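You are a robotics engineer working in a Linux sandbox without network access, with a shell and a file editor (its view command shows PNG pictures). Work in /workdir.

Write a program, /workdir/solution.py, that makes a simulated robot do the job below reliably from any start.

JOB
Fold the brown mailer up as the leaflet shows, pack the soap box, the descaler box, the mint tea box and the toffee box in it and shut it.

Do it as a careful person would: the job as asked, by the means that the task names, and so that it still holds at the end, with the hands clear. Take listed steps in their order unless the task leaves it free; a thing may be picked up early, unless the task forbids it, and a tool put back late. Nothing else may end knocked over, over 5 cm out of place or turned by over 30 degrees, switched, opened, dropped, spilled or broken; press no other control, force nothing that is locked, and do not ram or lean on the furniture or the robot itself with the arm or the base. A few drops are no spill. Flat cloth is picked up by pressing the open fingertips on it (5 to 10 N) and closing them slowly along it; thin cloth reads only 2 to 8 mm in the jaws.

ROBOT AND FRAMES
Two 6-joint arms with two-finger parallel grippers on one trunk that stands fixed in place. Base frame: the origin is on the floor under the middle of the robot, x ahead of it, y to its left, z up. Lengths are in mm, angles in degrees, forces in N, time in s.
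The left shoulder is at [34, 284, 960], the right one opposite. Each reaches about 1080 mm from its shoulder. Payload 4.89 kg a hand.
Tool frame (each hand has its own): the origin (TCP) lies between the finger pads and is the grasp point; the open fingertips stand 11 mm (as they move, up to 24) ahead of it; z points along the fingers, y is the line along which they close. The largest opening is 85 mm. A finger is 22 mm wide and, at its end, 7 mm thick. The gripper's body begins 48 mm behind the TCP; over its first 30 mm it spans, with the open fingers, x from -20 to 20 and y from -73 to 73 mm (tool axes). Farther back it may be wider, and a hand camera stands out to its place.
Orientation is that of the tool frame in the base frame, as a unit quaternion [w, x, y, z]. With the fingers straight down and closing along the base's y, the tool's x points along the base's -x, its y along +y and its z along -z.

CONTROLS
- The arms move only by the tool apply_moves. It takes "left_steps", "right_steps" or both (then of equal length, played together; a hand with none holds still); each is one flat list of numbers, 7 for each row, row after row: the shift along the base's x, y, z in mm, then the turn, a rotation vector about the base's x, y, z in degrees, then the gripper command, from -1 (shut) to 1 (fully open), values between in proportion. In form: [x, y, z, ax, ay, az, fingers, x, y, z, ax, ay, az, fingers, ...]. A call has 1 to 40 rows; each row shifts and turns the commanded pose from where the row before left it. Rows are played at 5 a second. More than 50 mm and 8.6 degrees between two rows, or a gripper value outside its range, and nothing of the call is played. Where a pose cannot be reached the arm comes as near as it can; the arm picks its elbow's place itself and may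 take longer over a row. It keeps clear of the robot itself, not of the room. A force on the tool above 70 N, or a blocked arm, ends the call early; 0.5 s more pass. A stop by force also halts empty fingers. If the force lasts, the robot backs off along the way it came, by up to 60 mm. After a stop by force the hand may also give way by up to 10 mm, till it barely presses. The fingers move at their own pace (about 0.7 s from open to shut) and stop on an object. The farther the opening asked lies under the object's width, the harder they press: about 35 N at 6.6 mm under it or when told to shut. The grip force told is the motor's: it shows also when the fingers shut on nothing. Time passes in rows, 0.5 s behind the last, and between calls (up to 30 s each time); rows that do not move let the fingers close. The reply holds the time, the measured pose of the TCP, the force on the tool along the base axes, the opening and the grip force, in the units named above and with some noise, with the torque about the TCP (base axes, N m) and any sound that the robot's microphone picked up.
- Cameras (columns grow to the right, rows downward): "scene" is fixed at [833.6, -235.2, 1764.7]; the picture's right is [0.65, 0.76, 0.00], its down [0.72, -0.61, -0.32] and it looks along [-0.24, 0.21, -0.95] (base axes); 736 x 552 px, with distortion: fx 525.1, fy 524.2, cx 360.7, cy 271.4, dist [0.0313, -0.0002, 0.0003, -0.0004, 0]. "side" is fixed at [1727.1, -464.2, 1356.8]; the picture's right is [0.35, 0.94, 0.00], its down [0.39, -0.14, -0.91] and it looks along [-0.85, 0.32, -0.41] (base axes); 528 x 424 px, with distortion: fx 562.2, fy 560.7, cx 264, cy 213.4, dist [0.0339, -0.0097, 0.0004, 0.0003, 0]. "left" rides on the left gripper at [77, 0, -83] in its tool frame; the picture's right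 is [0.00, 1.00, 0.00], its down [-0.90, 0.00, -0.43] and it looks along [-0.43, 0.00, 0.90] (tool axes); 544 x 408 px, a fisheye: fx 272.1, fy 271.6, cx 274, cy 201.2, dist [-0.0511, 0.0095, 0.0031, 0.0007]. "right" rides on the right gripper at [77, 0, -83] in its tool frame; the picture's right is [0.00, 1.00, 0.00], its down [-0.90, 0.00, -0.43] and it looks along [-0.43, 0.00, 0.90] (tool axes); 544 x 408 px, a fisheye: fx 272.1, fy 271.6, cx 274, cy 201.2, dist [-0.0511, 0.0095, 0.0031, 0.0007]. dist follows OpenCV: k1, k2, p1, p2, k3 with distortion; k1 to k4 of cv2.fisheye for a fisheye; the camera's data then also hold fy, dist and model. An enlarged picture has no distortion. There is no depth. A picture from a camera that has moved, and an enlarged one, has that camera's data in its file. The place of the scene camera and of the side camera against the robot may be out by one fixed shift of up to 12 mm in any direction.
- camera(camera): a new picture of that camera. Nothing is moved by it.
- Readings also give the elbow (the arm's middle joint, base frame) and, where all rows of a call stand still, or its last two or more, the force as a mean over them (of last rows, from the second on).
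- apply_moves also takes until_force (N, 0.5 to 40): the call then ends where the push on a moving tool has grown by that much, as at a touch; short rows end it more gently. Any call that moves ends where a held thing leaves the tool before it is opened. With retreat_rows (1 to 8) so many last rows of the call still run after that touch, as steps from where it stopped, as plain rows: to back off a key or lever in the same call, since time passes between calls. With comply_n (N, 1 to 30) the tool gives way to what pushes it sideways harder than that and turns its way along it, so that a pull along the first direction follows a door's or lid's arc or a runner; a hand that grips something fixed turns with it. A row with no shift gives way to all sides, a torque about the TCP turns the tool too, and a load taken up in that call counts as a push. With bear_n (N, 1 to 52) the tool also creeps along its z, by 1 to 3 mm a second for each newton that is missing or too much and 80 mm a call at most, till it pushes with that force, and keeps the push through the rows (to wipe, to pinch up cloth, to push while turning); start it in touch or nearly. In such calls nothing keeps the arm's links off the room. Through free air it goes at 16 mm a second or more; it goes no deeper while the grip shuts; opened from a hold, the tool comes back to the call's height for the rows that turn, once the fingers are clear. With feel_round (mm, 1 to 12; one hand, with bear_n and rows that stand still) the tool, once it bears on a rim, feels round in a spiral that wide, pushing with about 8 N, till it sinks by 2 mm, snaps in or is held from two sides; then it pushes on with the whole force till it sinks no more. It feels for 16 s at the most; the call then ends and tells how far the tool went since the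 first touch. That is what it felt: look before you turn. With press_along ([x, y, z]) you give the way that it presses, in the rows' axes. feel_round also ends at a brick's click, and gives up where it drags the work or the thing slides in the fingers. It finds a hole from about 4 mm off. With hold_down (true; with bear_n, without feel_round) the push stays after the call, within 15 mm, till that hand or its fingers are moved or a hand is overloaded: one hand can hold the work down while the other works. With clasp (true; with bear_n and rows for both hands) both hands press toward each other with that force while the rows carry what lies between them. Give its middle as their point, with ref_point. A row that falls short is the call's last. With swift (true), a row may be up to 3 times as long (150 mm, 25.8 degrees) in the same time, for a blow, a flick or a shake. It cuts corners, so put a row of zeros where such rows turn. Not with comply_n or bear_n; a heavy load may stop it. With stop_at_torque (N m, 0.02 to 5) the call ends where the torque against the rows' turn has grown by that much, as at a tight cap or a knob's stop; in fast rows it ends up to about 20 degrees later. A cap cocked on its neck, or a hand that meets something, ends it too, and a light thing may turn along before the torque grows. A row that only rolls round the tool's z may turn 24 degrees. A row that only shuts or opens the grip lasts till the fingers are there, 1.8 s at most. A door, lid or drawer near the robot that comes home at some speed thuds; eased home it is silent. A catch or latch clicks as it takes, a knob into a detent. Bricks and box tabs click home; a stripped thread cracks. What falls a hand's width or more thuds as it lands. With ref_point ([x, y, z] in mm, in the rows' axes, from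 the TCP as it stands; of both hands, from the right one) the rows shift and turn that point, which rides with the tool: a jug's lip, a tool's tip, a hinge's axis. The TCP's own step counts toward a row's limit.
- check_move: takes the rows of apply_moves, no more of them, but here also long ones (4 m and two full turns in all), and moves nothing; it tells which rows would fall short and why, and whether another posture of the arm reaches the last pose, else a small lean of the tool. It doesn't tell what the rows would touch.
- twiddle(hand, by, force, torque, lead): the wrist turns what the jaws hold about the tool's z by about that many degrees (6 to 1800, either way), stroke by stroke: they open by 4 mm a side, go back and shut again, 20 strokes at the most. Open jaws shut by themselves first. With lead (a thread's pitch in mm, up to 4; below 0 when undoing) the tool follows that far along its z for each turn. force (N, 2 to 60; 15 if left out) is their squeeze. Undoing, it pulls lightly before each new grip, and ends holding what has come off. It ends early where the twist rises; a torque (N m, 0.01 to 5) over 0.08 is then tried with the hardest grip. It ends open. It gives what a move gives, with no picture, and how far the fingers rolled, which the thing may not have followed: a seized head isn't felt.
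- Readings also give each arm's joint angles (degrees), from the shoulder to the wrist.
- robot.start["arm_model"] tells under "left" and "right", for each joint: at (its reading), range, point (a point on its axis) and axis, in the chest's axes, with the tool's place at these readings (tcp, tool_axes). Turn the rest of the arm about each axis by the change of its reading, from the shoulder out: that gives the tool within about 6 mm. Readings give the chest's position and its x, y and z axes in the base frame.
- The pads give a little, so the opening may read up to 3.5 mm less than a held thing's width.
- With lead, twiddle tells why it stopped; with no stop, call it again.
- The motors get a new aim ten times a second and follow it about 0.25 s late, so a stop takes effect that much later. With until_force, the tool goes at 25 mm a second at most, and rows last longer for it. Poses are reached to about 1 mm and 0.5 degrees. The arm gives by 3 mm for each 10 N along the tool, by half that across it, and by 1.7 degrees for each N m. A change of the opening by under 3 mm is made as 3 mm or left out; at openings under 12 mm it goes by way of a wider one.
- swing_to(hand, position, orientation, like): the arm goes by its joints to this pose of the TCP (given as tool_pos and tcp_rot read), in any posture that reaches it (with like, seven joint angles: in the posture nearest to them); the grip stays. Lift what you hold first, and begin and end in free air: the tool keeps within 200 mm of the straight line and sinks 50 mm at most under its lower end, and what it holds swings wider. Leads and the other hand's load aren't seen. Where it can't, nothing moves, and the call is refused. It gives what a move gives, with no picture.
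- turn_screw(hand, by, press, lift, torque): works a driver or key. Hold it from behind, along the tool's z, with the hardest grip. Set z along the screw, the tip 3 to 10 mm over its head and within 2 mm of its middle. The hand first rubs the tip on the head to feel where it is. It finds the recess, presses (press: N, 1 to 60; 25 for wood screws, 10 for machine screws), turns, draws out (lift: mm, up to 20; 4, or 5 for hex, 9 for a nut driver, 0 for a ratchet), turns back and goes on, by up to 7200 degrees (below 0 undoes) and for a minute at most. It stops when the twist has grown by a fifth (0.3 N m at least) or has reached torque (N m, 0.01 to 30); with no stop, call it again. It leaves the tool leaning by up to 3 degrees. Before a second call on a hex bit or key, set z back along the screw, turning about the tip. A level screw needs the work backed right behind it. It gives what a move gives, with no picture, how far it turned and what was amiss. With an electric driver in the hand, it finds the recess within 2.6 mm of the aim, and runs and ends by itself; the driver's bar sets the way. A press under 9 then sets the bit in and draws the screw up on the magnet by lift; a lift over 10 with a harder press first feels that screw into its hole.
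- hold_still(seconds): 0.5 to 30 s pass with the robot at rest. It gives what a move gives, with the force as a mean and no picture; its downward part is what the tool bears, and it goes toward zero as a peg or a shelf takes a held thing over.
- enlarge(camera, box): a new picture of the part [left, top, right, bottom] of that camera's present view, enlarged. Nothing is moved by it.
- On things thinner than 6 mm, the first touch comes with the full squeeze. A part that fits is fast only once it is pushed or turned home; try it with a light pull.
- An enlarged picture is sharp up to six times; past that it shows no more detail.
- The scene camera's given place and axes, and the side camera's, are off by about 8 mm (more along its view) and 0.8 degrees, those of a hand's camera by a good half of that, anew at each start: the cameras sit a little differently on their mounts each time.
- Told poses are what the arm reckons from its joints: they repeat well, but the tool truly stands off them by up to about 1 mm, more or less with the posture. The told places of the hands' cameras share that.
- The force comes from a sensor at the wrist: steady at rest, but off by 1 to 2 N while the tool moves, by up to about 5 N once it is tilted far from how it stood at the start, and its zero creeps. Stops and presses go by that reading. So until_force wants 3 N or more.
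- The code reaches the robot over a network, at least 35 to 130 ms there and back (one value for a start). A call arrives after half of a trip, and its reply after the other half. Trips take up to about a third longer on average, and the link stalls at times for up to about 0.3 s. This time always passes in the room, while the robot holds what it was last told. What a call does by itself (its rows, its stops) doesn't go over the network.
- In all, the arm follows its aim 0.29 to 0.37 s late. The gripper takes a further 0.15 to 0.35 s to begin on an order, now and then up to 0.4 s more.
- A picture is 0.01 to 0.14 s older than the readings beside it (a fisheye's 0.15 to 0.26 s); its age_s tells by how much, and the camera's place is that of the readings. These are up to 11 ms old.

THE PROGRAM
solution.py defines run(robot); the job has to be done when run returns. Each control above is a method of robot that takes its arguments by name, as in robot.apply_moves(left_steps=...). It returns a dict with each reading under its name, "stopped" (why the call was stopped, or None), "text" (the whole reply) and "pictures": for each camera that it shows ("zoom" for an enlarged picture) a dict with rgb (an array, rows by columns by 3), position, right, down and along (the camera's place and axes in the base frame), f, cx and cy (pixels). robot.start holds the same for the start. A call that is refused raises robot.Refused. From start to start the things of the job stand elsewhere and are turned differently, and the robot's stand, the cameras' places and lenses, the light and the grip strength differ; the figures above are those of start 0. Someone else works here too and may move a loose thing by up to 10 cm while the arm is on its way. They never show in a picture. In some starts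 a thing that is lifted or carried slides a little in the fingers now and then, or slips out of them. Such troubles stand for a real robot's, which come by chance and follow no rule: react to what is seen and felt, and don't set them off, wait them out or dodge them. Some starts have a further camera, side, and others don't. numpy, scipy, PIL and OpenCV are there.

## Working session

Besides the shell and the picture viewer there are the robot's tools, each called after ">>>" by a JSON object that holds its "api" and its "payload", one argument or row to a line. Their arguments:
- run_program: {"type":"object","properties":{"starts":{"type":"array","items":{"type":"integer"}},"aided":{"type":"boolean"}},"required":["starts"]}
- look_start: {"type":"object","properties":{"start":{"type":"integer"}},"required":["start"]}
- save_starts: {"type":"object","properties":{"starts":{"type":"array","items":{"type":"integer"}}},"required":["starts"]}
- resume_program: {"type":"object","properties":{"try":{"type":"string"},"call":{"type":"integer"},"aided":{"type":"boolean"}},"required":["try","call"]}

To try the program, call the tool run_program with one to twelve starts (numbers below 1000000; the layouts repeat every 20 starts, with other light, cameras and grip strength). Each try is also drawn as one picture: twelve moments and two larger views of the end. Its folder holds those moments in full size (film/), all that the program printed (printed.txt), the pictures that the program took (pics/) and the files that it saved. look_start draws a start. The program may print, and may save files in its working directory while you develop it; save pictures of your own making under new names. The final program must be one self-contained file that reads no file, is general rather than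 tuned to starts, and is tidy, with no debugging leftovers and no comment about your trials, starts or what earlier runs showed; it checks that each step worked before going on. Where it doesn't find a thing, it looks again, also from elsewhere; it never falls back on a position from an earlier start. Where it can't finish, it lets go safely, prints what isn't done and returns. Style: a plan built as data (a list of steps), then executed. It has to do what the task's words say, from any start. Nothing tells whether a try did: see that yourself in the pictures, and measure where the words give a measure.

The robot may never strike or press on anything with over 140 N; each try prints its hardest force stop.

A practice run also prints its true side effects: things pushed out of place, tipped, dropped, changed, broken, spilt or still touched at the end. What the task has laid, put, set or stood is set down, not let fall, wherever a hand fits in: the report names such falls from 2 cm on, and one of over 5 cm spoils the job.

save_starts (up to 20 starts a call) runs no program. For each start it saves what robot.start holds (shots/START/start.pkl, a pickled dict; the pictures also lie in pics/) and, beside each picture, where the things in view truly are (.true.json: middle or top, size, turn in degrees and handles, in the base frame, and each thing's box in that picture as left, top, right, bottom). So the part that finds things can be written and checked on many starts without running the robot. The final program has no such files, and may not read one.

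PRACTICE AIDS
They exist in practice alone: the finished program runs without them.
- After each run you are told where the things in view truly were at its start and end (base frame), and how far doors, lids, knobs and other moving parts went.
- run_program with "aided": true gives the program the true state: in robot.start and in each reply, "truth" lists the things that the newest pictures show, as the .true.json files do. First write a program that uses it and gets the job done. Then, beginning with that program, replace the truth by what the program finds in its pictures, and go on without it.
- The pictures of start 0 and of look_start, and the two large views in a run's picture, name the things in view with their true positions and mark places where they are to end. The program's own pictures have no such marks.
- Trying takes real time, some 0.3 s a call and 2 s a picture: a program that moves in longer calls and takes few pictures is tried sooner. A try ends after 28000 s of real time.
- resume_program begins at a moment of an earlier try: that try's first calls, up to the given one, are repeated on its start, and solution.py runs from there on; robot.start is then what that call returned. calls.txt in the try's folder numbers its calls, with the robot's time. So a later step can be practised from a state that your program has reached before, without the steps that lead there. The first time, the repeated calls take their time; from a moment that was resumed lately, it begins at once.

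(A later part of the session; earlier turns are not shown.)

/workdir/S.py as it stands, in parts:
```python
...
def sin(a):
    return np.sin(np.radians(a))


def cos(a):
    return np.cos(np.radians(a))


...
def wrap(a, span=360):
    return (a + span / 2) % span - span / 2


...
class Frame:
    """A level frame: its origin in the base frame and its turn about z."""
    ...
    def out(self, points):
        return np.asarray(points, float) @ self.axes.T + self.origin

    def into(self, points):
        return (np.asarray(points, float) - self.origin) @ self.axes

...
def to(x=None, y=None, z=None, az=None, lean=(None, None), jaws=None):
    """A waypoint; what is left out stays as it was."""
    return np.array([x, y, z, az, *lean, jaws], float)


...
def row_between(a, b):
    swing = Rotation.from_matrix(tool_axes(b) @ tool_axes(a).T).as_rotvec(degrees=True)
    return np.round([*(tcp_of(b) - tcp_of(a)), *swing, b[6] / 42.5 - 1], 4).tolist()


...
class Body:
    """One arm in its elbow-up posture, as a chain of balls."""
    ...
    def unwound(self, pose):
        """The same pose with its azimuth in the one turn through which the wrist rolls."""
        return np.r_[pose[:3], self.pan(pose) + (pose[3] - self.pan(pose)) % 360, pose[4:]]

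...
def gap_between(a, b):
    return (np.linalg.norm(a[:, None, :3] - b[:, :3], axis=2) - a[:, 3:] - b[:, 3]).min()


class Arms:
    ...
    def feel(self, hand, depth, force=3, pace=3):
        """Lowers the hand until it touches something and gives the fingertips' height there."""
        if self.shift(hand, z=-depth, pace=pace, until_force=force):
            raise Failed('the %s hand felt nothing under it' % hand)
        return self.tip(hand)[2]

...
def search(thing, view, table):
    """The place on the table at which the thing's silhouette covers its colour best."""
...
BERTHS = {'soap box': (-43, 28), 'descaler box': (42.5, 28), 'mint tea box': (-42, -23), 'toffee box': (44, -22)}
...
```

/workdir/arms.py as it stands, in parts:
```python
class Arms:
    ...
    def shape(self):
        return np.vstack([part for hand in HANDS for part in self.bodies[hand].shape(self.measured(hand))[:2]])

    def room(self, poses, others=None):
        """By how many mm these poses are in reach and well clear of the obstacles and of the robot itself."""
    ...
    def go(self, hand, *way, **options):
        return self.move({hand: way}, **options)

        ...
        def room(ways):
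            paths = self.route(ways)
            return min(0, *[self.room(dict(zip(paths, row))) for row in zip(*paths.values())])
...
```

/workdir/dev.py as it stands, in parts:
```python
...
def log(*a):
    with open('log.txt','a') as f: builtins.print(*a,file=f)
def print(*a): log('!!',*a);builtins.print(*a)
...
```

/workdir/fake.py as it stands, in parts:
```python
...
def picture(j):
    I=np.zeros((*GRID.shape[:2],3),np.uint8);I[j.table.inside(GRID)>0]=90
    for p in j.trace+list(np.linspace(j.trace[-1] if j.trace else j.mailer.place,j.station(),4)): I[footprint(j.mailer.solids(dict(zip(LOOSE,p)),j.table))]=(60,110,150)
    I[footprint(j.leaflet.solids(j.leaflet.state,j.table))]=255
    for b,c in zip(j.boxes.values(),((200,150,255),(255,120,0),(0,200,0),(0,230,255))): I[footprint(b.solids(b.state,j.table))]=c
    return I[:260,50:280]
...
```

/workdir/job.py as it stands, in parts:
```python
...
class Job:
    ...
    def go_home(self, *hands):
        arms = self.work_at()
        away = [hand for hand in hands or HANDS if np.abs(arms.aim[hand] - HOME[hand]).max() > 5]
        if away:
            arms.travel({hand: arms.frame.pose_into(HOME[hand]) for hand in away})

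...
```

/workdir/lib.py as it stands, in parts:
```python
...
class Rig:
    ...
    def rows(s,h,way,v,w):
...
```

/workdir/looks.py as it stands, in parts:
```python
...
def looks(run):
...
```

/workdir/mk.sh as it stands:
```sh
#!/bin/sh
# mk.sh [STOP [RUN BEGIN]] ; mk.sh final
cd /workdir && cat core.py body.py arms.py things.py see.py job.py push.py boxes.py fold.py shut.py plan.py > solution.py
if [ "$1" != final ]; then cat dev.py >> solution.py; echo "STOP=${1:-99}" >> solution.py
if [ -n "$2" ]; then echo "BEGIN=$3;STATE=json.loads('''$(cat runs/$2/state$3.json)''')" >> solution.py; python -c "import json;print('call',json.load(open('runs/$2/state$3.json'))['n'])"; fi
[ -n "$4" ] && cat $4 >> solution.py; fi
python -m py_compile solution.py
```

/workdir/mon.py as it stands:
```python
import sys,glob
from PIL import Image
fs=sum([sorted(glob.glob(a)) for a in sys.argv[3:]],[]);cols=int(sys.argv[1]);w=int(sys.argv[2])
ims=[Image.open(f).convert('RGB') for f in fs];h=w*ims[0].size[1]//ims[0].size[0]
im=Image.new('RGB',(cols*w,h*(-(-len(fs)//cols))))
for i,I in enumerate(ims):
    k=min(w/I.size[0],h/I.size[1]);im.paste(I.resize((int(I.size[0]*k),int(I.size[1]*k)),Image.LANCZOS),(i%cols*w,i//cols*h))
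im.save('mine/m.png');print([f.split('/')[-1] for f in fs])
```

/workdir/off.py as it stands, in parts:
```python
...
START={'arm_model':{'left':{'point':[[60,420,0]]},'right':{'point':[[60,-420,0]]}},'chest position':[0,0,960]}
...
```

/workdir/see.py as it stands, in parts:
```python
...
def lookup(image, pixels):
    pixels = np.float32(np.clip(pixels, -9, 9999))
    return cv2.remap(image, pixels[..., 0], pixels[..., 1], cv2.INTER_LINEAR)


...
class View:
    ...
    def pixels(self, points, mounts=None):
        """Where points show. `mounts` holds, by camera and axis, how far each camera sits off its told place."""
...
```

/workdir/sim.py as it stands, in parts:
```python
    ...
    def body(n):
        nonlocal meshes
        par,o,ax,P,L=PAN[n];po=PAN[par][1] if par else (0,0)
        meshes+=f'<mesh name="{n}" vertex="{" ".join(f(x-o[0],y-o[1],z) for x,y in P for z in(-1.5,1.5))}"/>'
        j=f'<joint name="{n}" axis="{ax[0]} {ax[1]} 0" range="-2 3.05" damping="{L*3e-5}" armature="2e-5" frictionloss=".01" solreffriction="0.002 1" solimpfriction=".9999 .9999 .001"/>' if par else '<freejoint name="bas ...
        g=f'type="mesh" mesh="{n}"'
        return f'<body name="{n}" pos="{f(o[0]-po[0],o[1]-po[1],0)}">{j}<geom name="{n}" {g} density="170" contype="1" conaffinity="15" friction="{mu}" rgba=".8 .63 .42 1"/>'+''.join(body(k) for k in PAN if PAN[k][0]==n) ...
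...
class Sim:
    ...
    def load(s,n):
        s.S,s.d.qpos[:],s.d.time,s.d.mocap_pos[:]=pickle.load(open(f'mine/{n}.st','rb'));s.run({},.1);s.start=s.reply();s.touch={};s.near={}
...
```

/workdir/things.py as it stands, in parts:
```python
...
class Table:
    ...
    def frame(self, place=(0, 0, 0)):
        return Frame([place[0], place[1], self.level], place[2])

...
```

```bash
cd /workdir && d=$(ls -d runs/040*); tail -n +17 $d/log.txt | sed 's/ l tip.* r tip/ r/' | cut -c1-200; head -12 runs/036_start55/log.txt | cut -c1-160; python mon.py 2 736 'runs/036_start55/pics/00[02]_scene.png'; head -8 runs/036_start55/calls.txt
```

```text
   T#490  r(15.0 -23.3 83.5) F(1 -2 7) w59.6 g5 lid=66 tf=106 llw=94 rlw=94 bw=90 fw=90 M(592.0 -88.0 741.0 -90.0 0.0)
   T#491  r(15.0 -26.7 76.1) F(-0 -2 7) w59.2 g4 lid=75 tf=101 llw=94 rlw=94 bw=90 fw=90 M(592.0 -88.0 741.0 -90.0 0.0)
   #492 STOP stopped in row 4 (right hand): the held thing left the tool; the commanded pose is now the measured one
   T#492  r(15.4 -28.5 83.7) F(-0 0 -0) w58.3 g0 lid=75 tf=101 llw=94 rlw=94 bw=90 fw=90 M(592.0 -88.0 741.0 -90.0 0.0)
   T#493  r(15.0 -29.1 87.3) F(-0 -0 -1) w58.3 g0 lid=75 tf=101 llw=94 rlw=94 bw=90 fw=90 M(592.0 -88.0 741.0 -90.0 0.0)
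   T#494  r(14.8 -30.0 94.1) F(-0 0 -0) w58.3 g0 lid=75 tf=101 llw=94 rlw=94 bw=90 fw=90 M(592.0 -88.0 741.0 -90.0 0.0)
   T#495  r(15.0 -41.7 119.9) F(-0 0 0) w0.0 g36 lid=75 tf=101 llw=94 rlw=94 bw=90 fw=90 M(592.0 -88.0 741.0 -90.0 0.0)
   T#496  r(15.0 -42.0 73.5) F(-0 -0 4) w0.0 g36 lid=83 tf=96 llw=94 rlw=94 bw=90 fw=90 M(592.0 -88.0 741.0 -90.0 0.0)
   T#497  r(15.0 -42.2 71.1) F(2 -8 25) w0.0 g35 lid=84 tf=95 llw=95 rlw=94 bw=90 fw=90 M(592.0 -88.0 741.0 -90.0 0.0)
   T#498  r(14.6 -42.2 69.5) F(4 -12 42) w0.0 g35 lid=85 tf=94 llw=95 rlw=94 bw=90 fw=89 M(592.0 -88.0 741.0 -90.0 0.0)
!! Trying to shut the lid: something keeps the lid from shutting
   T#499  r(550.2 -102.5 67.8) F(-11 -3 38) w0.0 g35 lid=86 tf=93 llw=97 rlw=94 bw=90 fw=89 M(592.0 -88.0 741.0 -90.0 0.0)
   T#500  r(550.5 -102.5 67.5) F(-10 -2 37) w0.0 g35 lid=86 tf=93 llw=98 rlw=94 bw=91 fw=89 M(593.0 -88.0 741.0 -90.0 0.0)
   T#501  r(551.1 -102.9 102.5) F(0 -0 -0) w0.0 g36 lid=85 tf=94 llw=98 rlw=94 bw=91 fw=89 M(593.0 -88.0 741.0 -90.0 0.0)
   T#502  r(349.7 -519.8 326.8) F(1 -0 0) w84.8 g0 lid=85 tf=94 llw=98 rlw=94 bw=91 fw=89 M(593.0 -88.0 741.0 -90.0 0.0)
!! Not done: shut the lid
END #502 t907
0 find the mailer and the table  #0 t0
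   #3 mailer s 400/406 (598 -92 -8) err(3.5 10.5 -0.3)
1 feel the table's height  #3 t5
   #7 STOP stopped in row 11 (right hand): the force on the tool passed its limit at 70 N (the readings are from after th
!! Trying to feel the table's height: the arm was stopped: stopped in row 11 (right hand): the force on the tool passed its limit at 70 N (the readings are from
1 feel the table's height  #10 t21
   #14 feel r -0.2 open 0.0
2 calibrate the cameras  #15 t31
   #31 mailer rrrsl 1465/1493 (594 -103 -8) err(-0.3 -0.3 -0.2)
3 find the leaflet and the boxes  #31 t62
   #33 mailer s 366/372 (593 -103 -8) err(-0.5 -0.1 -0.2)
   #33 leafle s 238/238 (576 333 5) err(-1.1 -0.8 0.6)
['000_scene.png']
1 3.8 s apply_moves
2 4.9 s hold_still
3 5.0 s camera
4 7.3 s hold_still
5 7.4 s camera
6 11.9 s apply_moves
7 14.6 s apply_moves
8 15.6 s apply_moves
```

View /workdir/mine/m.png

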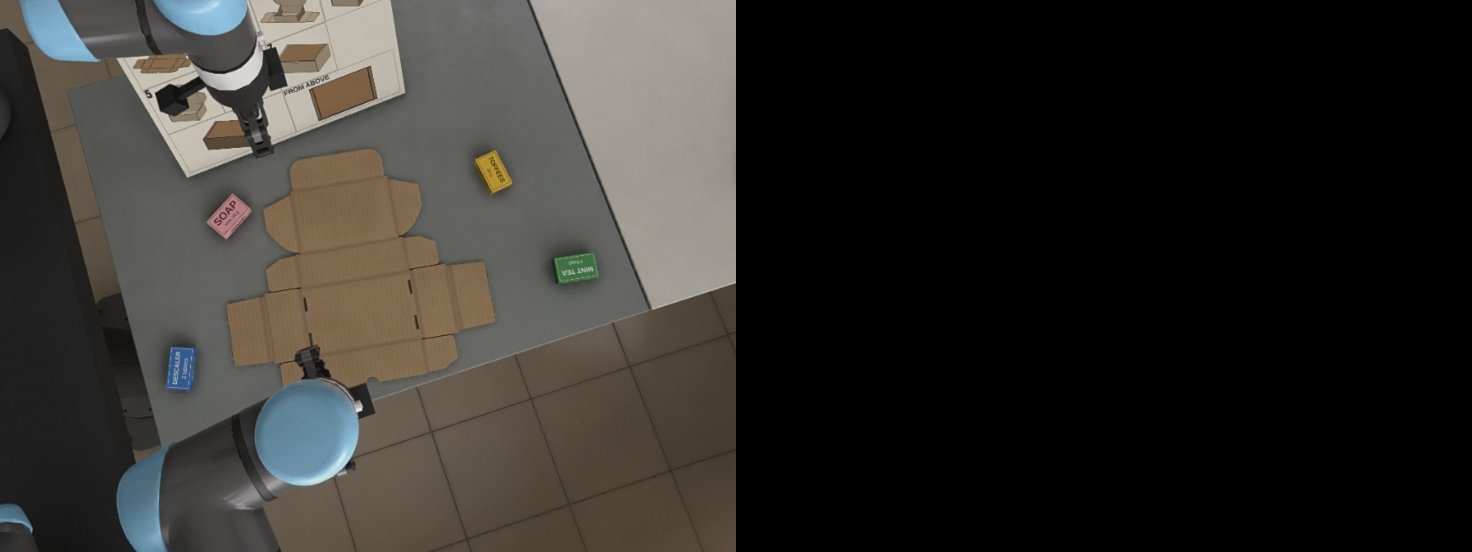

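```bash
cd /workdir && cat > pk.py <<'EOF'
import re,glob,numpy as np,sys
from S import *
E={}
for f in sorted(sum([glob.glob('runs/%s_*/log.txt'%r) for r in sys.argv[1:]],[])):
    step=0;M=None;last={};feel={}
    for l in open(f):
        m=re.match(r'(\d+) ',l)
        if m: step=int(m[1])
        m=re.match(r' +#(\d+) (.{6}) (\w+) (\d+)/(\d+) \(([^)]*)\) err\(([^)]*)\)(.*)',l)
        if m and 16<=step<=19:
            e=np.array(m[7].split(),float);p=np.array(m[6].split(),float)-e
            if m[2]=='mailer': M=p
            elif M is not None: last[step]=(*Frame([*M[:2],0],M[2]).into([*p[:2],0])[:2]-list(BERTHS.values())[step-16],wrap(p[2]-M[2],180))
        m=re.search(r'feel r ([\d.]+)',l)
        if m: feel[step]=float(m[1])
    if last: print(f[5:16],' '.join('(%4.1f %4.1f %2.0f z%2.0f)'%(*v,feel.get(k,0)) for k,v in last.items()))
EOF
python pk.py 031 036; python mon.py 4 500 'runs/036_start55/film/*0[01]*' | tail -1; ls runs/036_start55/film | head; sed -n 1,14p runs/036_start55/calls.txt | tr '\n' ';'; cat runs/036_start55/state1.json | cut -c1-600
```

```text
031_start27 ( 0.6  0.6  1 z11) (-1.0 -0.9 -0 z12) ( 1.7 -1.8  1 z12) (-0.7 -1.4  0 z11)
031_start30 ( 0.4  1.8  0 z10) ( 1.7  2.9  0 z13) ( 2.4  0.7  0 z12) ( 2.7  1.1  2 z13)
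031_start38 ( 2.7  1.9 -0 z11) ( 2.9  0.5 -0 z13) ( 2.3  3.5 -0 z12) ( 1.2  1.3 -0 z12)
036_start41 (-2.1  6.5  1 z30) (-0.3  2.4  0 z13) ( 0.6 -0.3  0 z13) (-1.5  2.4 -0 z12)
036_start42 ( 2.3  2.4 -1 z11) (-0.3  0.3  0 z12) ( 0.8 -0.7  0 z13) (-1.6 -0.6 -0 z12)
036_start49 ( 0.5 -1.4  0 z17) (-1.6  1.8  2 z12) ( 0.3  0.3  1 z14) ( 0.6  3.4  0 z12)
036_start50 ( 1.4  2.4  0 z11) ( 0.9  1.7 -0 z12) (-0.1  1.6  1 z12) (-0.2  1.0  1 z12)
036_start54 ( 3.6  3.5 -0 z11) ( 2.1  2.2 -0 z20) ( 1.8  2.6  0 z12) ( 2.6  1.6 -0 z13)
036_start55 ( 3.8  1.4 -0 z11) ( 1.5  0.7 -0 z13) ( 1.5 -0.1 -0 z12) ( 0.7  0.2  0 z12)
036_start56 ( 0.4  1.0 -0 z11) ( 0.3 -0.6  1 z13) ( 2.6 -1.0 -0 z12) ( 0.5 -0.3 -0 z13)
036_start58 ( 1.7  1.0 -1 z12) ( 2.8  1.3 -0 z12) ( 1.8  0.8  0 z12) ( 3.6  3.4  1 z13)
['00_0s.png', '01_30s.png']
00_0s.png
01_30s.png
02_56s.png
03_93s.png
04_140s.png
05_209s.png
06_266s.png
07_373s.png
08_520s.png
09_676s.png
1 3.8 s apply_moves;2 4.9 s hold_still;3 5.0 s camera;4 7.3 s hold_still;5 7.4 s camera;6 11.9 s apply_moves;7 14.6 s apply_moves;8 15.6 s apply_moves;9 17.1 s apply_moves;10 21.3 s apply_moves;11 22.4 s hold_still;12 22.6 s camera;13 27.0 s apply_moves;14 29.8 s apply_moves;{"n": 3, "table": {"level": 740, "measured": true, "near": 218.0, "far": 1078.0, "right": -238.0, "left": 462.0}, "mounts": [0, 0, 12.003712430841112, 0, 0, 0, 0, 0, 0, 0, 0, 0, 0, 0, 0, 0, 0, 0], "holder": null, "inset": 45, "locked": [], "aim": {"left": [359.5, 560.9, 1080.201927479764, 180.0, -0.0, -0.0, 85.0], "right": [349.2, -519.5, 1080.1019274797638, 180.0, -0.0, -0.0, 85.0]}, "things": {"mailer": {"x": 597.5116579259773, "y": -92.48480789156383, "yaw": -8.284929607158245}, "leaflet": {}, "soap box": {}, "descaler box": {}, "mint tea box": {}, "toffee box": {}}}
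```

```bash
cd /workdir && cat > pk2.py <<'EOF'
from looks import *
import sys
ims=[]
for run in sys.argv[1:]:
    L=[k for k in looks(run) if k['step']>=20];L=[L[0]]+[k for k in L if k['end']];row=[]
    for k in L:
        v=k['views']()[0];G=np.stack(np.meshgrid(np.arange(-110,110,.6),np.arange(70,-70,-.6)),-1);P=k['table'].frame(k['true']).out(np.dstack([G,np.full(G.shape[:2],20.5)]))
        I=lookup(np.ascontiguousarray(v.picture['rgb'][...,::-1]),v.pixels(P))
        for x in(-81,0,81): cv2.line(I,(int((x+110)/.6),0),(int((x+110)/.6),999),(255,255,255),1)
        row.append(I)
    ims.append(np.hstack(row))
cv2.imwrite('mine/m.png',np.vstack(ims))
EOF
python pk2.py 036_start58 036_start54 036_start42 036_start56; grep -h -m1 'feel r' runs/03[16]_*/log.txt | awk '{printf $4" "}'
```

```text
-0.7 -0.0 -0.4 -0.2 -0.2 -0.4 -0.3 -0.3 -0.6 -0.4 -0.3 -0.0 -0.2 -0.0 -0.2 -0.3 -0.5 -0.2 -0.6 -0.2 -0.0 
```

View /workdir/mine/m.png

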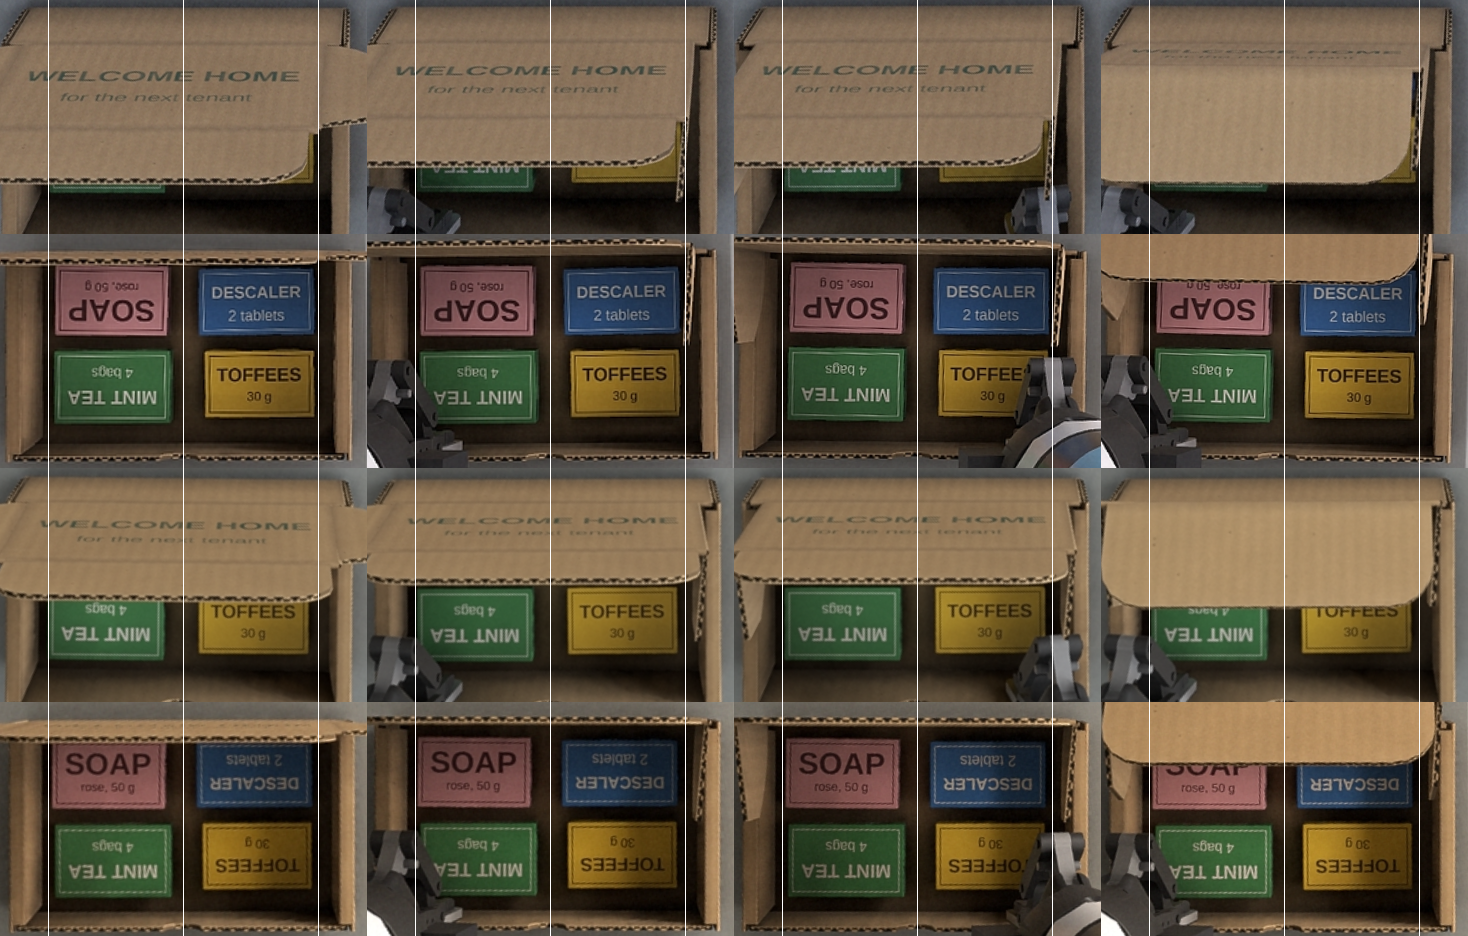

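```bash
cd /workdir && awk '/^16 /{p=1} /^21 /{p=0} p' runs/036_start58/log.txt | cut -c1-100; awk '/^4 /{p=1} /^8 /{p=0} p' runs/036_start41/log.txt | cut -c1-220;  awk '/^4 /{p=1} /^8 /{p=0} p' runs/036_start45/log.txt | cut -c1-120 | grep -B4 -A9 '!!'
```

```text
16 pack the soap box  #317 t583
   #323 soap b r 62/62 (370 142 40) err(1.0 -2.3 0.5) z=2.2/0.2
   #326 soap b r 52/52 (369 142 41) err(0.5 -1.6 0.7) z=0.6/0.2
   #333 mailer sr 268/292 (595 -83 -90) err(-0.4 -0.5 0.5)
   #333 soap b r 21/21 (479 -52 -90) err(-1.7 -0.6 -0.3) z=34.9/35.2
   #335 feel r 11.8 open 68.0
   #341 soap b r 62/62 (623 -42 -91) err(-1.8 -0.5 0.5) z=6.0/3.2
17 pack the descaler box  #341 t627
   #344 descal r 62/62 (340 19 11) err(-0.5 -1.7 0.5) z=1.1/-0.8
   #347 descal r 54/54 (339 20 11) err(-0.7 -1.2 0.5) z=-0.2/-0.8
   #354 mailer sr 274/299 (595 -83 -90) err(-0.4 -0.4 0.5)
   #354 descal r 20/20 (479 -113 -90) err(-0.7 0.0 -0.5) z=33.9/34.2
   #356 feel r 12.2 open 70.0
   #362 descal r 55/62 (624 -127 -90) err(-0.3 1.2 1.0) z=2.6/2.2
18 pack the mint tea box  #362 t661
   #365 mint t r 60/60 (379 -140 139) err(0.6 -0.6 0.1) z=-0.8/0.2
   #368 mint t r 51/51 (379 -140 139) err(0.6 -1.0 0.0) z=-1.3/0.2
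   #375 mailer sr 270/295 (594 -85 -90) err(0.4 -0.3 0.6)
   #375 mint t r 22/22 (480 -53 -90) err(-0.3 0.5 0.5) z=33.7/34.2
   #377 feel r 11.9 open 68.4
   #383 mint t r 64/64 (573 -44 -91) err(1.2 0.3 -0.6) z=1.2/3.2
19 pack the toffee box  #383 t697
   #386 toffee r 58/58 (321 240 53) err(0.8 -1.4 0.1) z=1.7/-0.8
   #389 toffee r 53/53 (320 240 53) err(0.1 -0.8 0.1) z=0.1/-0.8
   #396 mailer sr 272/293 (594 -85 -90) err(0.4 -0.3 0.6)
   #396 toffee r 17/17 (479 -117 -90) err(-1.4 -0.5 -0.4) z=35.7/35.2
   #398 feel r 13.1 open 66.1
   #404 toffee r 60/60 (575 -132 -89) err(0.5 0.1 0.9) z=2.4/2.2
20 bend the lid's right wing  #404 t733
   #409 mailer slr 330/343 (594 -88 -90) err(-0.4 -0.6 -0.1)
   #414 mailer slr 477/492 (593 -87 -90) err(-1.1 -0.3 0.1)
   #420 mailer slr 355/380 (592 -87 -90) err(-1.0 -0.2 0.3)
   #429 mailer slr 365/389 (592 -88 -90) err(-0.2 -0.6 0.1)
   es rlw 1.00/0.09 true 94.8
4 put the soap box ready  #26 t49
   #29 soap b r 62/62 (330 -58 157) err(-0.3 0.7 -0.5)
   #32 soap b r 48/48 (330 -58 159) err(-0.3 0.9 0.6)
   #37 feel r 1.0 open 42.1
   #42 soap b r 62/62 (280 -39 158) err(0.1 0.1 0.1)
5 put the descaler box ready  #42 t74
   #45 descal r 60/60 (420 143 154) err(-0.5 1.0 -0.6)
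   #48 descal r 46/46 (420 143 155) err(-0.4 1.3 -0.1)
   #53 feel r 1.5 open 40.2
   #58 descal r 62/62 (280 141 154) err(0.1 0.7 0.3)
6 put the mint tea box ready  #58 t97
   #61 mint t r 60/62 (996 -135 137) err(-0.6 0.5 0.4)
   #64 mint t r 53/53 (997 -135 137) err(-0.2 0.6 0.2)
!! Trying to put the mint tea box ready: no room to put the box
6 put the mint tea box ready  #72 t154
   #75 mint t r 63/63 (998 -131 148) err(-0.1 0.9 -0.3)
   #78 mint t r 61/63 (997 -131 148) err(-0.9 0.9 0.0)
   #81 mint t r 0/47 (997 -131 148) err(12.1 -59.1 1.0)
   #81 mint t r 45/45 (984 -71 147) err(-1.1 0.5 0.5)
   #84 mint t r 63/63 (984 -71 147) err(-0.8 1.0 0.1)
   #87 mint t r 53/53 (984 -71 147) err(-1.1 0.9 -0.2)
   #92 feel r 5.2 open 44.1
   #97 mint t r 62/62 (259 239 236) err(-1.2 -0.3 0.2)
7 put the toffee box ready  #97 t193
   #100 toffee r 58/58 (807 191 159) err(-0.7 -0.6 -0.0)
   #103 toffee r 52/52 (807 192 159) err(-0.8 -0.5 0.1)
  SHORT 107 right hand out of reach, approached as far as the arm can: row 24 (row 24: the arm would meet the robot's body; short by 7.0 mm and 0.0 degrees)
!! Trying to put the toffee box ready: a hand could not reach its place
  SHORT 109 right hand out of reach, approached as far as the arm can: row 1 (row 1: the arm would meet the robot's body; short by 3.0 mm and 0.0 degrees)
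!! The right hand could not be drawn back: a hand could not reach its place
   #110 <heard: thud>
7 put the toffee box ready  #110 t223
   #113 toffee r 0/60 (807 192 159) err(234.2 276.5 68.1)
   #113 toffee r 0/0 (732 304 144) err(159.0 389.0 53.0)
!! Trying to put the toffee box ready: the toffee box is not to be seen as expected
7 put the toffee box ready  #117 t239
   #119 toffee s 0/60 (807 192 159) err(234.2 276.5 68.1)
   #119 toffee s 58/58 (572 -85 94) err(-0.8 -0.1 2.7)
   #122 toffee r 60/60 (573 -86 91) err(0.1 -1.5 0.2)
   #125 toffee r 46/46 (574 -87 91) err(0.6 -1.5 -0.1)
   #130 feel r 1.1 open 40.2
   #135 toffee r 57/57 (261 -200 51) err(-0.7 -0.9 -0.0)
   #74 mint t r 62/62 (380 181 63) err(-0.3 -0.7 0.3)
7 put the toffee box ready  #74 t125
   #77 toffee r 60/60 (963 -20 79) err(-0.2 -0.3 0.3)
   #80 toffee r 52/52 (962 -21 79) err(-0.6 -0.6 0.1)
!! Trying to put the toffee box ready: no room to put the box
7 put the toffee box ready  #88 t181
   #91 toffee r 60/60 (965 -22 67) err(-0.8 0.2 0.5)
   #94 toffee r 60/60 (966 -22 67) err(-0.4 0.1 0.2)
   #97 toffee r 46/46 (965 -22 67) err(-0.6 0.1 0.4)
   #102 feel r 4.4 open 41.6
   #107 toffee r 58/58 (306 7 47) err(-0.6 0.2 -0.3)
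```

```bash
cd /workdir && cat fake.py; python mon.py 3 660 'runs/036_start41/film/0[45]*' 'runs/036_start41/pics/000_side.png'; sed -n 104,112p runs/036_start41/calls.txt | tr '\n' ';'; ls runs/036_start41/film
```

```text
"""kinematic run of the whole plan with perfect sight"""
import sys,json,pickle,time
SRC='core body arms things see job push boxes fold shut plan'.split()
for fn in SRC: exec(compile(open(fn+'.py').read(),fn+'.py','exec'))
from r3 import truth
TB=json.load(open('tables.json'))
class R:
    class Refused(Exception): pass
    def __init__(s,n): s.start=pickle.load(open(f'shots/{n}/start.pkl','rb'))
def make(n,seed=0,jit=0):
    rng=np.random.default_rng(seed);T=truth(n);j=Job(R(n));a=j.arms;t=j.table;t.near,t.right=TB[str(n)];t.far,t.left,t.measured=t.near+860,t.right+700,True
    for th in(j.mailer,j.leaflet,*j.boxes.values()):
        q=T[th.name.replace('mailer','brown mailer')];th.place=np.r_[q['centre'][:2],q['yaw']]+rng.normal(size=3)*jit
    c=t.frame(j.leaflet.place).out(LEAFLET);a.obstacles=np.vstack([balls(*e,3,22) for e in np.linspace(c[:2],c[2:],17)]);j.rows=0;j.least=99;j.log=[];j.trace=[]
    def play(paths,**o):
        for row in zip(*paths.values()): a.aim.update(zip(paths,row));j.rows+=1
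        j.least=min(j.least,*[a.room(dict(zip(paths,r))) for r in list(zip(*paths.values()))[::-3]]);j.rows+=4
        return o.get('until_force',8)==8
    a.play=play;a.force=lambda h:np.zeros(3);a.measured=lambda h:a.aim[h];a.opening=lambda h:a.aim[h][6]+6;a.reading={h+'_gripper_force':20 for h in HANDS}
    a.feel=lambda h,d,*x,**k:(a.shift(h,z=6-d),a.tip(h)[2])[1]
    j.find=lambda *x:None;j.eyes.find=j.eyes.look=lambda *x:True;j.eyes.views={h:None for h in CAMERAS};globals()['plainness']=lambda *x:0;globals()['slide_in_jaws']=lambda *x:0
    G=globals();pp=G.setdefault('pp0',plan_pushes)
    def pl(job,boxes):
        r=pp(job,boxes)
        if len(boxes): j.push=r[0];j.before=job.mailer.place;j.wait=1;j.log.append('push(%d %d %d %d)/%d'%(*r[0],len(r)))
        return r
    def find(th,c):
        if getattr(j,'wait',0)==2:
            G['GYRATION']=rng.uniform(135,195);j.trace+=[pushed(j.before,j.push,p) for p in(0,.5,1)];th.place=j.trace[-1];G['GYRATION']=165;j.wait=0
        elif getattr(j,'wait',0): j.wait=2
    j.find=find;G['plan_pushes']=pl;cg=G.setdefault('pu0',pick_up)
    def pu(job,box,*x):
        r=cg(job,box,*x);j.log.append('%s:%s%d'%(box.name[:2],job.carrier[0],np.hypot(*r[0][4:6])+.5));return r
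    G['pick_up']=pu
    return j
def picture(j):
    I=np.zeros((*GRID.shape[:2],3),np.uint8);I[j.table.inside(GRID)>0]=90
    for p in j.trace+list(np.linspace(j.trace[-1] if j.trace else j.mailer.place,j.station(),4)): I[footprint(j.mailer.solids(dict(zip(LOOSE,p)),j.table))]=(60,110,150)
    I[footprint(j.leaflet.solids(j.leaflet.state,j.table))]=255
    for b,c in zip(j.boxes.values(),((200,150,255),(255,120,0),(0,200,0),(0,230,255))): I[footprint(b.solids(b.state,j.table))]=c
    return I[:260,50:280]
if __name__=='__main__':
    lo,hi=map(int,sys.argv[1:3]);ims=[]
    for n in eval(sys.argv[3]):
        j=make(n);j.go_home();t0=time.time();o=''
        for i,(title,f,*x) in list(enumerate(PLAN))[lo:hi]:
            j.least=99
            try: f(j,*x)
            except Failed as e: import traceback;o+=' FAIL %s: %s %s'%(title,e,[(q.name,q.lineno) for q in traceback.extract_tb(e.__traceback__)][1:]);break
            if j.least<0: o+=' [%d:%d]'%(i,j.least)
        print(n,'%ds cpu%d'%(j.rows/5,time.time()-t0),*j.log[:12],o,flush=True);ims.append(picture(j))
    ims+=[ims[0]*0]*(-len(ims)%7);cv2.imwrite('mine/m.png',np.vstack([np.hstack(ims[i:i+7]) for i in range(0,len(ims),7)]))
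['04_172s.png', '05_254s.png', '000_side.png']
104 204.3 s apply_moves;105 205.9 s apply_moves;106 207.3 s apply_moves;107 213.1 s apply_moves;108 214.1 s apply_moves;109 215.1 s apply_moves;110 223.0 s apply_moves;111 228.6 s apply_moves;112 229.6 s hold_still;00_0s.png
01_28s.png
02_62s.png
03_95s.png
04_172s.png
05_254s.png
06_352s.png
07_487s.png
08_680s.png
09_796s.png
10_938s.png
11_1048s.png
```

View /workdir/mine/m.png

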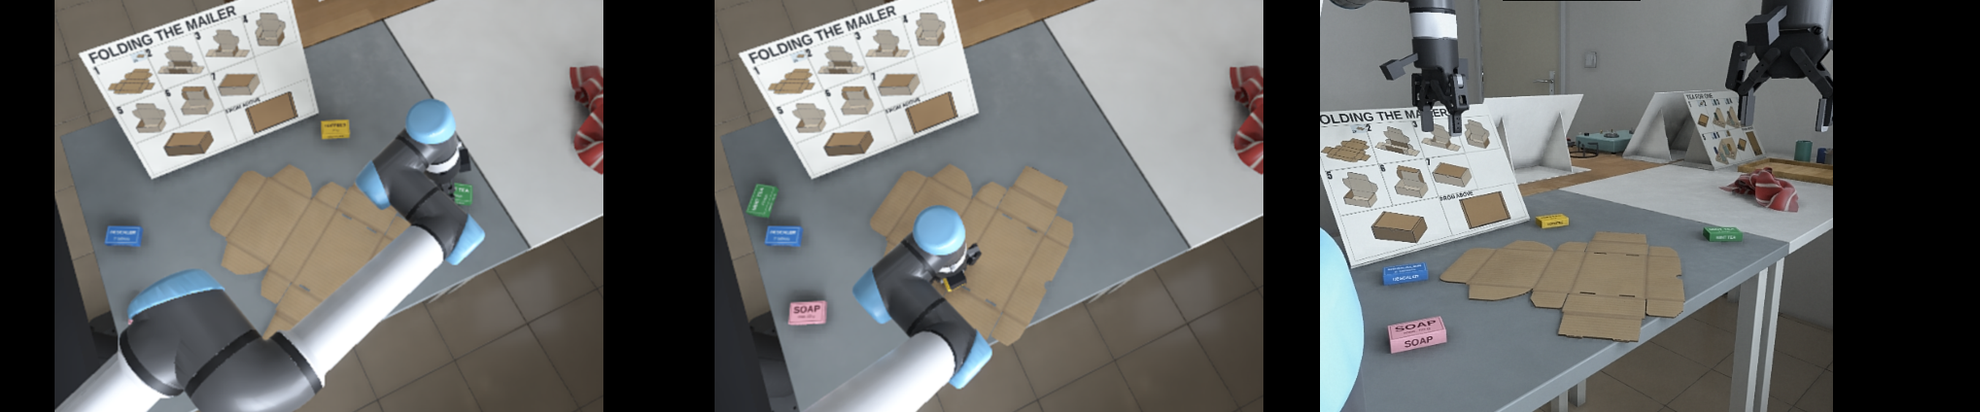

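```bash
cd /workdir && cat > x_f.py <<'EOF'
ATTEMPTS=1
def EXTRA(job):
    job.go_home();arms=job.arms;rng=np.random.default_rng(0);out=[]
    for hand,N in(('right',600),('left',200)):
        job.go_home();arms.frame=Frame();arms.go(hand,to(560,-100 if hand=='right' else 100,1000,200 if hand=='right' else 160,(0,0),60));n=0
        while n<N:
            l=rng.choice([0,12,12,25,35,45,60]);d=rng.uniform(0,360);p=arms.bodies[hand].unwound(to(rng.uniform(220,460),rng.uniform(-330,300),rng.uniform(748,850),rng.uniform(0,360),(l*cos(d),l*sin(d)),60))
            if not -10<arms.room({hand:p})<45: continue
            path=[arms.aim[hand]]+list(np.linspace(arms.aim[hand],np.r_[arms.aim[hand][:3],p[3:]],4)[1:])+[p];n+=1
            try: r=arms.robot._r.check_move(**{hand+'_steps':[x for a,b in zip(path,path[1:]) for x in row_between(a,b)]})
            except arms.robot.Refused as e: r={'text':'REF '+str(e)}
            out.append((hand,list(p),r['text'][:600]))
    json.dump(out,open('body.json','w'))
EOF
./mk.sh 0 "" "" x_f.py
```

```text
(no output)
```

>>> {"api": "run_program", "payload": {
  "starts": [41],
  "aided": true
}}

```text
start 41: the program ran to its end; ended at 69 s after 804 calls; force stops 0; side effects: none; picture: runs/041_start41/film.png
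truly, at the start (base frame, mm): brown mailer middle [681.0, -97.0, 741.0], turned 35.0 degrees; soap box middle [330.0, -59.0, 749.0], turned -22.0 degrees; brown mailer inside top [679.0, -93.0, 743.0], turned 35.0 degrees; descaler box middle [420.0, 142.0, 748.0], turned -25.0 degrees; mint tea box middle [997.0, -136.0, 749.0], turned -43.0 degrees; toffee box middle [808.0, 192.0, 748.0], turned -21.0 degrees; leaflet middle [582.0, 346.0, 873.0], turned 1.0 degrees; brown mailer tuck flap middle [530.0, 117.0, 741.0], turned to -0.0 degrees (shut 90.0, open 0.0); brown mailer lid middle [579.0, 48.0, 741.0], turned to -0.0 degrees (shut 90.0, open 0.0); brown mailer right lid wing middle [668.0, 112.0, 741.0], turned to 0.0 degrees (shut 90.0, open 0.0); brown mailer left lid wing middle [489.0, -14.0, 741.0], turned to 0.0 degrees (shut 90.0, open 0.0); brown mailer left front ear middle [634.0, -239.0, 741.0], turned to -0.0 degrees (shut 90.0, open 0.0); brown mailer back wall middle [630.0, -23.0, 741.0], turned to -0.0 degrees (shut 90.0, open 0.0); brown mailer right back ear middle [729.0, 45.0, 741.0], turned to 0.0 degrees (shut 90.0, open 0.0); brown mailer front wall middle [733.0, -169.0, 741.0], turned to 0.0 degrees (shut 90.0, open 0.0); brown mailer left wall top middle [549.0, -191.0, 741.0], turned to 0.0 degrees (shut 90.0, open 0.0)
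truly, at the end (base frame, mm): brown mailer middle [681.0, -97.0, 741.0], turned 35.0 degrees; soap box middle [330.0, -59.0, 749.0], turned -22.0 degrees; brown mailer inside top [679.0, -93.0, 743.0], turned 35.0 degrees; descaler box middle [420.0, 142.0, 748.0], turned -25.0 degrees; mint tea box middle [997.0, -136.0, 749.0], turned -43.0 degrees; toffee box middle [808.0, 192.0, 748.0], turned -21.0 degrees; brown mailer tuck flap middle [530.0, 117.0, 741.0], turned to -0.0 degrees (shut 90.0, open 0.0); brown mailer lid middle [579.0, 48.0, 741.0], turned to -0.0 degrees (shut 90.0, open 0.0); brown mailer right lid wing middle [668.0, 112.0, 741.0], turned to 0.0 degrees (shut 90.0, open 0.0); brown mailer left lid wing middle [489.0, -14.0, 741.0], turned to 0.0 degrees (shut 90.0, open 0.0); leaflet middle [582.0, 346.0, 873.0], turned 1.0 degrees; brown mailer back wall middle [630.0, -23.0, 741.0], turned to -0.0 degrees (shut 90.0, open 0.0); brown mailer right back ear middle [729.0, 45.0, 741.0], turned to 0.0 degrees (shut 90.0, open 0.0); brown mailer left back ear middle [532.0, -95.0, 741.0], turned to 0.0 degrees (shut 90.0, open 0.0); brown mailer right outer wall middle [787.0, -22.0, 741.0], turned to -0.0 degrees (shut 90.0, open 0.0); brown mailer left outer wall middle [576.0, -171.0, 741.0], turned to -0.0 degrees (shut 90.0, open 0.0)
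truly, parts that move: brown mailer tuck flap turns from 90 (shut) to 0 (open) degrees: -0 at the start, -0 to -0 on the way, -0 at the end; brown mailer lid turns from 90 (shut) to 0 (open) degrees: -0 at the start, -0 to -0 on the way, -0 at the end; brown mailer right lid wing turns from 90 (shut) to 0 (open) degrees: 0 at the start, 0 to 0 on the way, 0 at the end; brown mailer left lid wing turns from 90 (shut) to 0 (open) degrees: 0 at the start, 0 to 0 on the way, 0 at the end; brown mailer left front ear turns from 90 (shut) to 0 (open) degrees: -0 at the start, -0 to -0 on the way, -0 at the end; brown mailer back wall turns from 90 (shut) to 0 (open) degrees: -0 at the start, -0 to -0 on the way, -0 at the end; brown mailer right back ear turns from 90 (shut) to 0 (open) degrees: 0 at the start, 0 to 0 on the way, 0 at the end; brown mailer front wall turns from 90 (shut) to 0 (open) degrees: 0 at the start, 0 to 0 on the way, 0 at the end
The mailer is folded, packed and shut.
```

```bash
cd /workdir && cat > f1.py <<'EOF'
from off import *
import collections
D=json.load(open(glob.glob('runs/041*/body.json')[0]));C=collections.Counter();rows=[]
for hand,p,t in D:
    m=re.search(r'row 4: ([^;)]*)',t);why=m[1] if m else 'early' if 'row ' in t and 'short by' in t else 'ok';C[hand,why]+=1
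    b=Body(START,hand);p=np.array(p);arm,h,reach=b.shape(p);ends=np.vstack([arm[-5:],h]);wr=arm[-14:-5];fa=arm[13:25]
    rows.append((hand,why,p,(ends[:,0]-ends[:,3]).min()-125,(wr[:,0]-wr[:,3]).min()-125,np.linalg.norm(arm[-5,:2]-b.foot[:2])-260,reach-6,(fa[:,0]-fa[:,3]).min()-125))
print(C)
for r in rows:
    if r[1] not in('ok','early'): print(r[0][0],r[1][-14:],np.int32(r[2][:6]),np.int32(r[3:]))
print('ok low wrist links',sorted(int(r[4]) for r in rows if r[1]=='ok')[:60])
EOF
python f1.py | head -70 | cut -c1-300
```

```text
Counter({('right', 'ok'): 521, ('left', 'ok'): 178, ('right', 'early'): 55, ('right', "the arm would meet the robot's body"): 23, ('left', 'early'): 19, ('left', "the arm would meet the robot's body"): 2, ('right', 'joint 6 at its end (1 is at the shoulder'): 1, ('left', 'joint 6 at its end (1 is at
r e robot's body [ 227 -288  750  239   11   -3] [  52    2   -9   98 -160]
r e robot's body [233  16 750  74 -11  -4] [ 13 -44 172   3 -17]
r e robot's body [445  77 808 340 -39  45] [122  83 459  78  48]
r e robot's body [ 301 -228  796   58   -7   -9] [ 100   -5   -7   38 -179]
r e robot's body [ 363 -320  791  198  -21  -55] [110 -45  -9  66 -64]
r e robot's body [415 -84 795 307 -58 -14] [ 14 -15  42  63  69]
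r e robot's body [262 113 787 190 -15 -57] [ 12  -8  69 117  83]
r e robot's body [334   3 794 120 -32 -50] [35 -8  1 62 58]
r e robot's body [ 412 -320  824  148  -32   12] [ 96  14  -5 131 -10]
r e robot's body [233 -83 779 363 -15 -19] [ -6 -81   2  19 -10]
r e robot's body [374 186 783 303 -52 -28] [ -3 -18 239  87  51]
r e robot's body [267 -65 794 231  -9 -33] [ 53 -34  -2 140  22]
r e robot's body [ 338 -325  769  339   -9    7] [126  20   5   2 -80]
r e robot's body [332  52 778 180 -39 -44] [  5 -23  50 118  68]
r e robot's body [ 293 -320  780  293    4  -11] [ 104    3   -1   29 -196]
r e robot's body [293 -78 842  20   2 -59] [114  26   1  15 -33]
r t the shoulder [430  43 792  28 -19 -56] [188 122 114  -5 172]
r e robot's body [231 -50 808 268  14 -58] [50 14  5 69 34]
r e robot's body [ 292 -291  788   51   -7    9] [  89  -16    0   26 -160]
r e robot's body [265 -86 805 170  -2 -34] [ 32 -16  -1 137 -53]
r e robot's body [ 262 -225  754   69  -11    3] [ 41 -54  -1  31 -53]
r e robot's body [405 122 763 110 -59  -4] [ -2 -23 275  51  47]
r e robot's body [244 -84 767  43  -5 -24] [ 52 -41  10  -1   2]
r e robot's body [ 287 -301  772   94    0    0] [  88   11   -3   82 -169]
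l e robot's body [344  97 761  28  -9  59] [142  23   0   4  27]
l t the shoulder [349 -44 842 328 -14  42] [122  49  98  -7  40]
l e robot's body [283 256 765 281   4  59] [ 90 -15  -6 126 -18]
ok low wrist links [-75, -73, -59, -59, -58, -58, -57, -54, -50, -50, -49, -49, -46, -46, -44, -43, -43, -41, -40, -40, -39, -39, -38, -38, -37, -37, -37, -37, -36, -36, -36, -35, -35, -34, -32, -32, -31, -31, -30, -28, -28, -27, -27, -27, -26, -25, -25, -24, -24, -23, -23, -23, -23, -23, -23, -22, 
```

```bash
cd /workdir && cat > f2.py <<'EOF'
from off import *
D=json.load(open(glob.glob('runs/041*/body.json')[0]));F=[];Y=[];P=[]
for hand,p,t in D:
    m=re.search(r'row 4: ([^;)]*)',t);why=m[1] if m else 'early' if 'row ' in t and 'short by' in t else 'ok'
    if why=='early' or 'joint' in why: continue
    b=Body(START,hand);p=np.array(p);arm,h,reach=b.shape(p);ends=np.vstack([arm[-14:],h])
    box=lambda W:(np.hypot(ends[:,0]-105,np.maximum(np.abs(ends[:,1])-W,0))-ends[:,3]).min()-20
    F.append([box(999),box(250),box(150),np.linalg.norm(arm[-5,:2]-b.foot[:2])-275,gap_between(h,arm[:25])-20,reach-6]);Y.append(why!='ok');P.append(p)
F=np.array(F);Y=np.array(Y)
for i in range(3):
    m=np.min(F[:,[i,3,4,5]],1);print(i,'allowed',(m>=0).sum(),'bad margins',np.sort(m[Y])[::-1][:8].round())
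for f,p in zip(F[Y],np.array(P)[Y]):
    if f[[2,3,5]].min()>-8: print(np.int32(p[:6]),np.int32(f))
print(np.sort(F[~Y,4])[:30].round())
EOF
python f2.py
```

```text
0 allowed 508 bad margins [ 20.  -8.  -9. -10. -14. -14. -14. -16.]
1 allowed 508 bad margins [ 20.  -8.  -9. -10. -14. -14. -14. -15.]
2 allowed 531 bad margins [ 20.  -4.  -8.  -9.  -9. -10. -12. -14.]
[445  77 808 340 -39  45] [ 83  83  84 444  19  78]
[244 -84 767  43  -5 -24] [-41 -41  27  -4 140  -1]
[-26.   2.   2.   2.   4.   6.   9.  11.  11.  12.  13.  13.  18.  19.
  19.  22.  22.  23.  23.  23.  25.  26.  26.  27.  29.  30.  30.  31.
  34.  36.]
```

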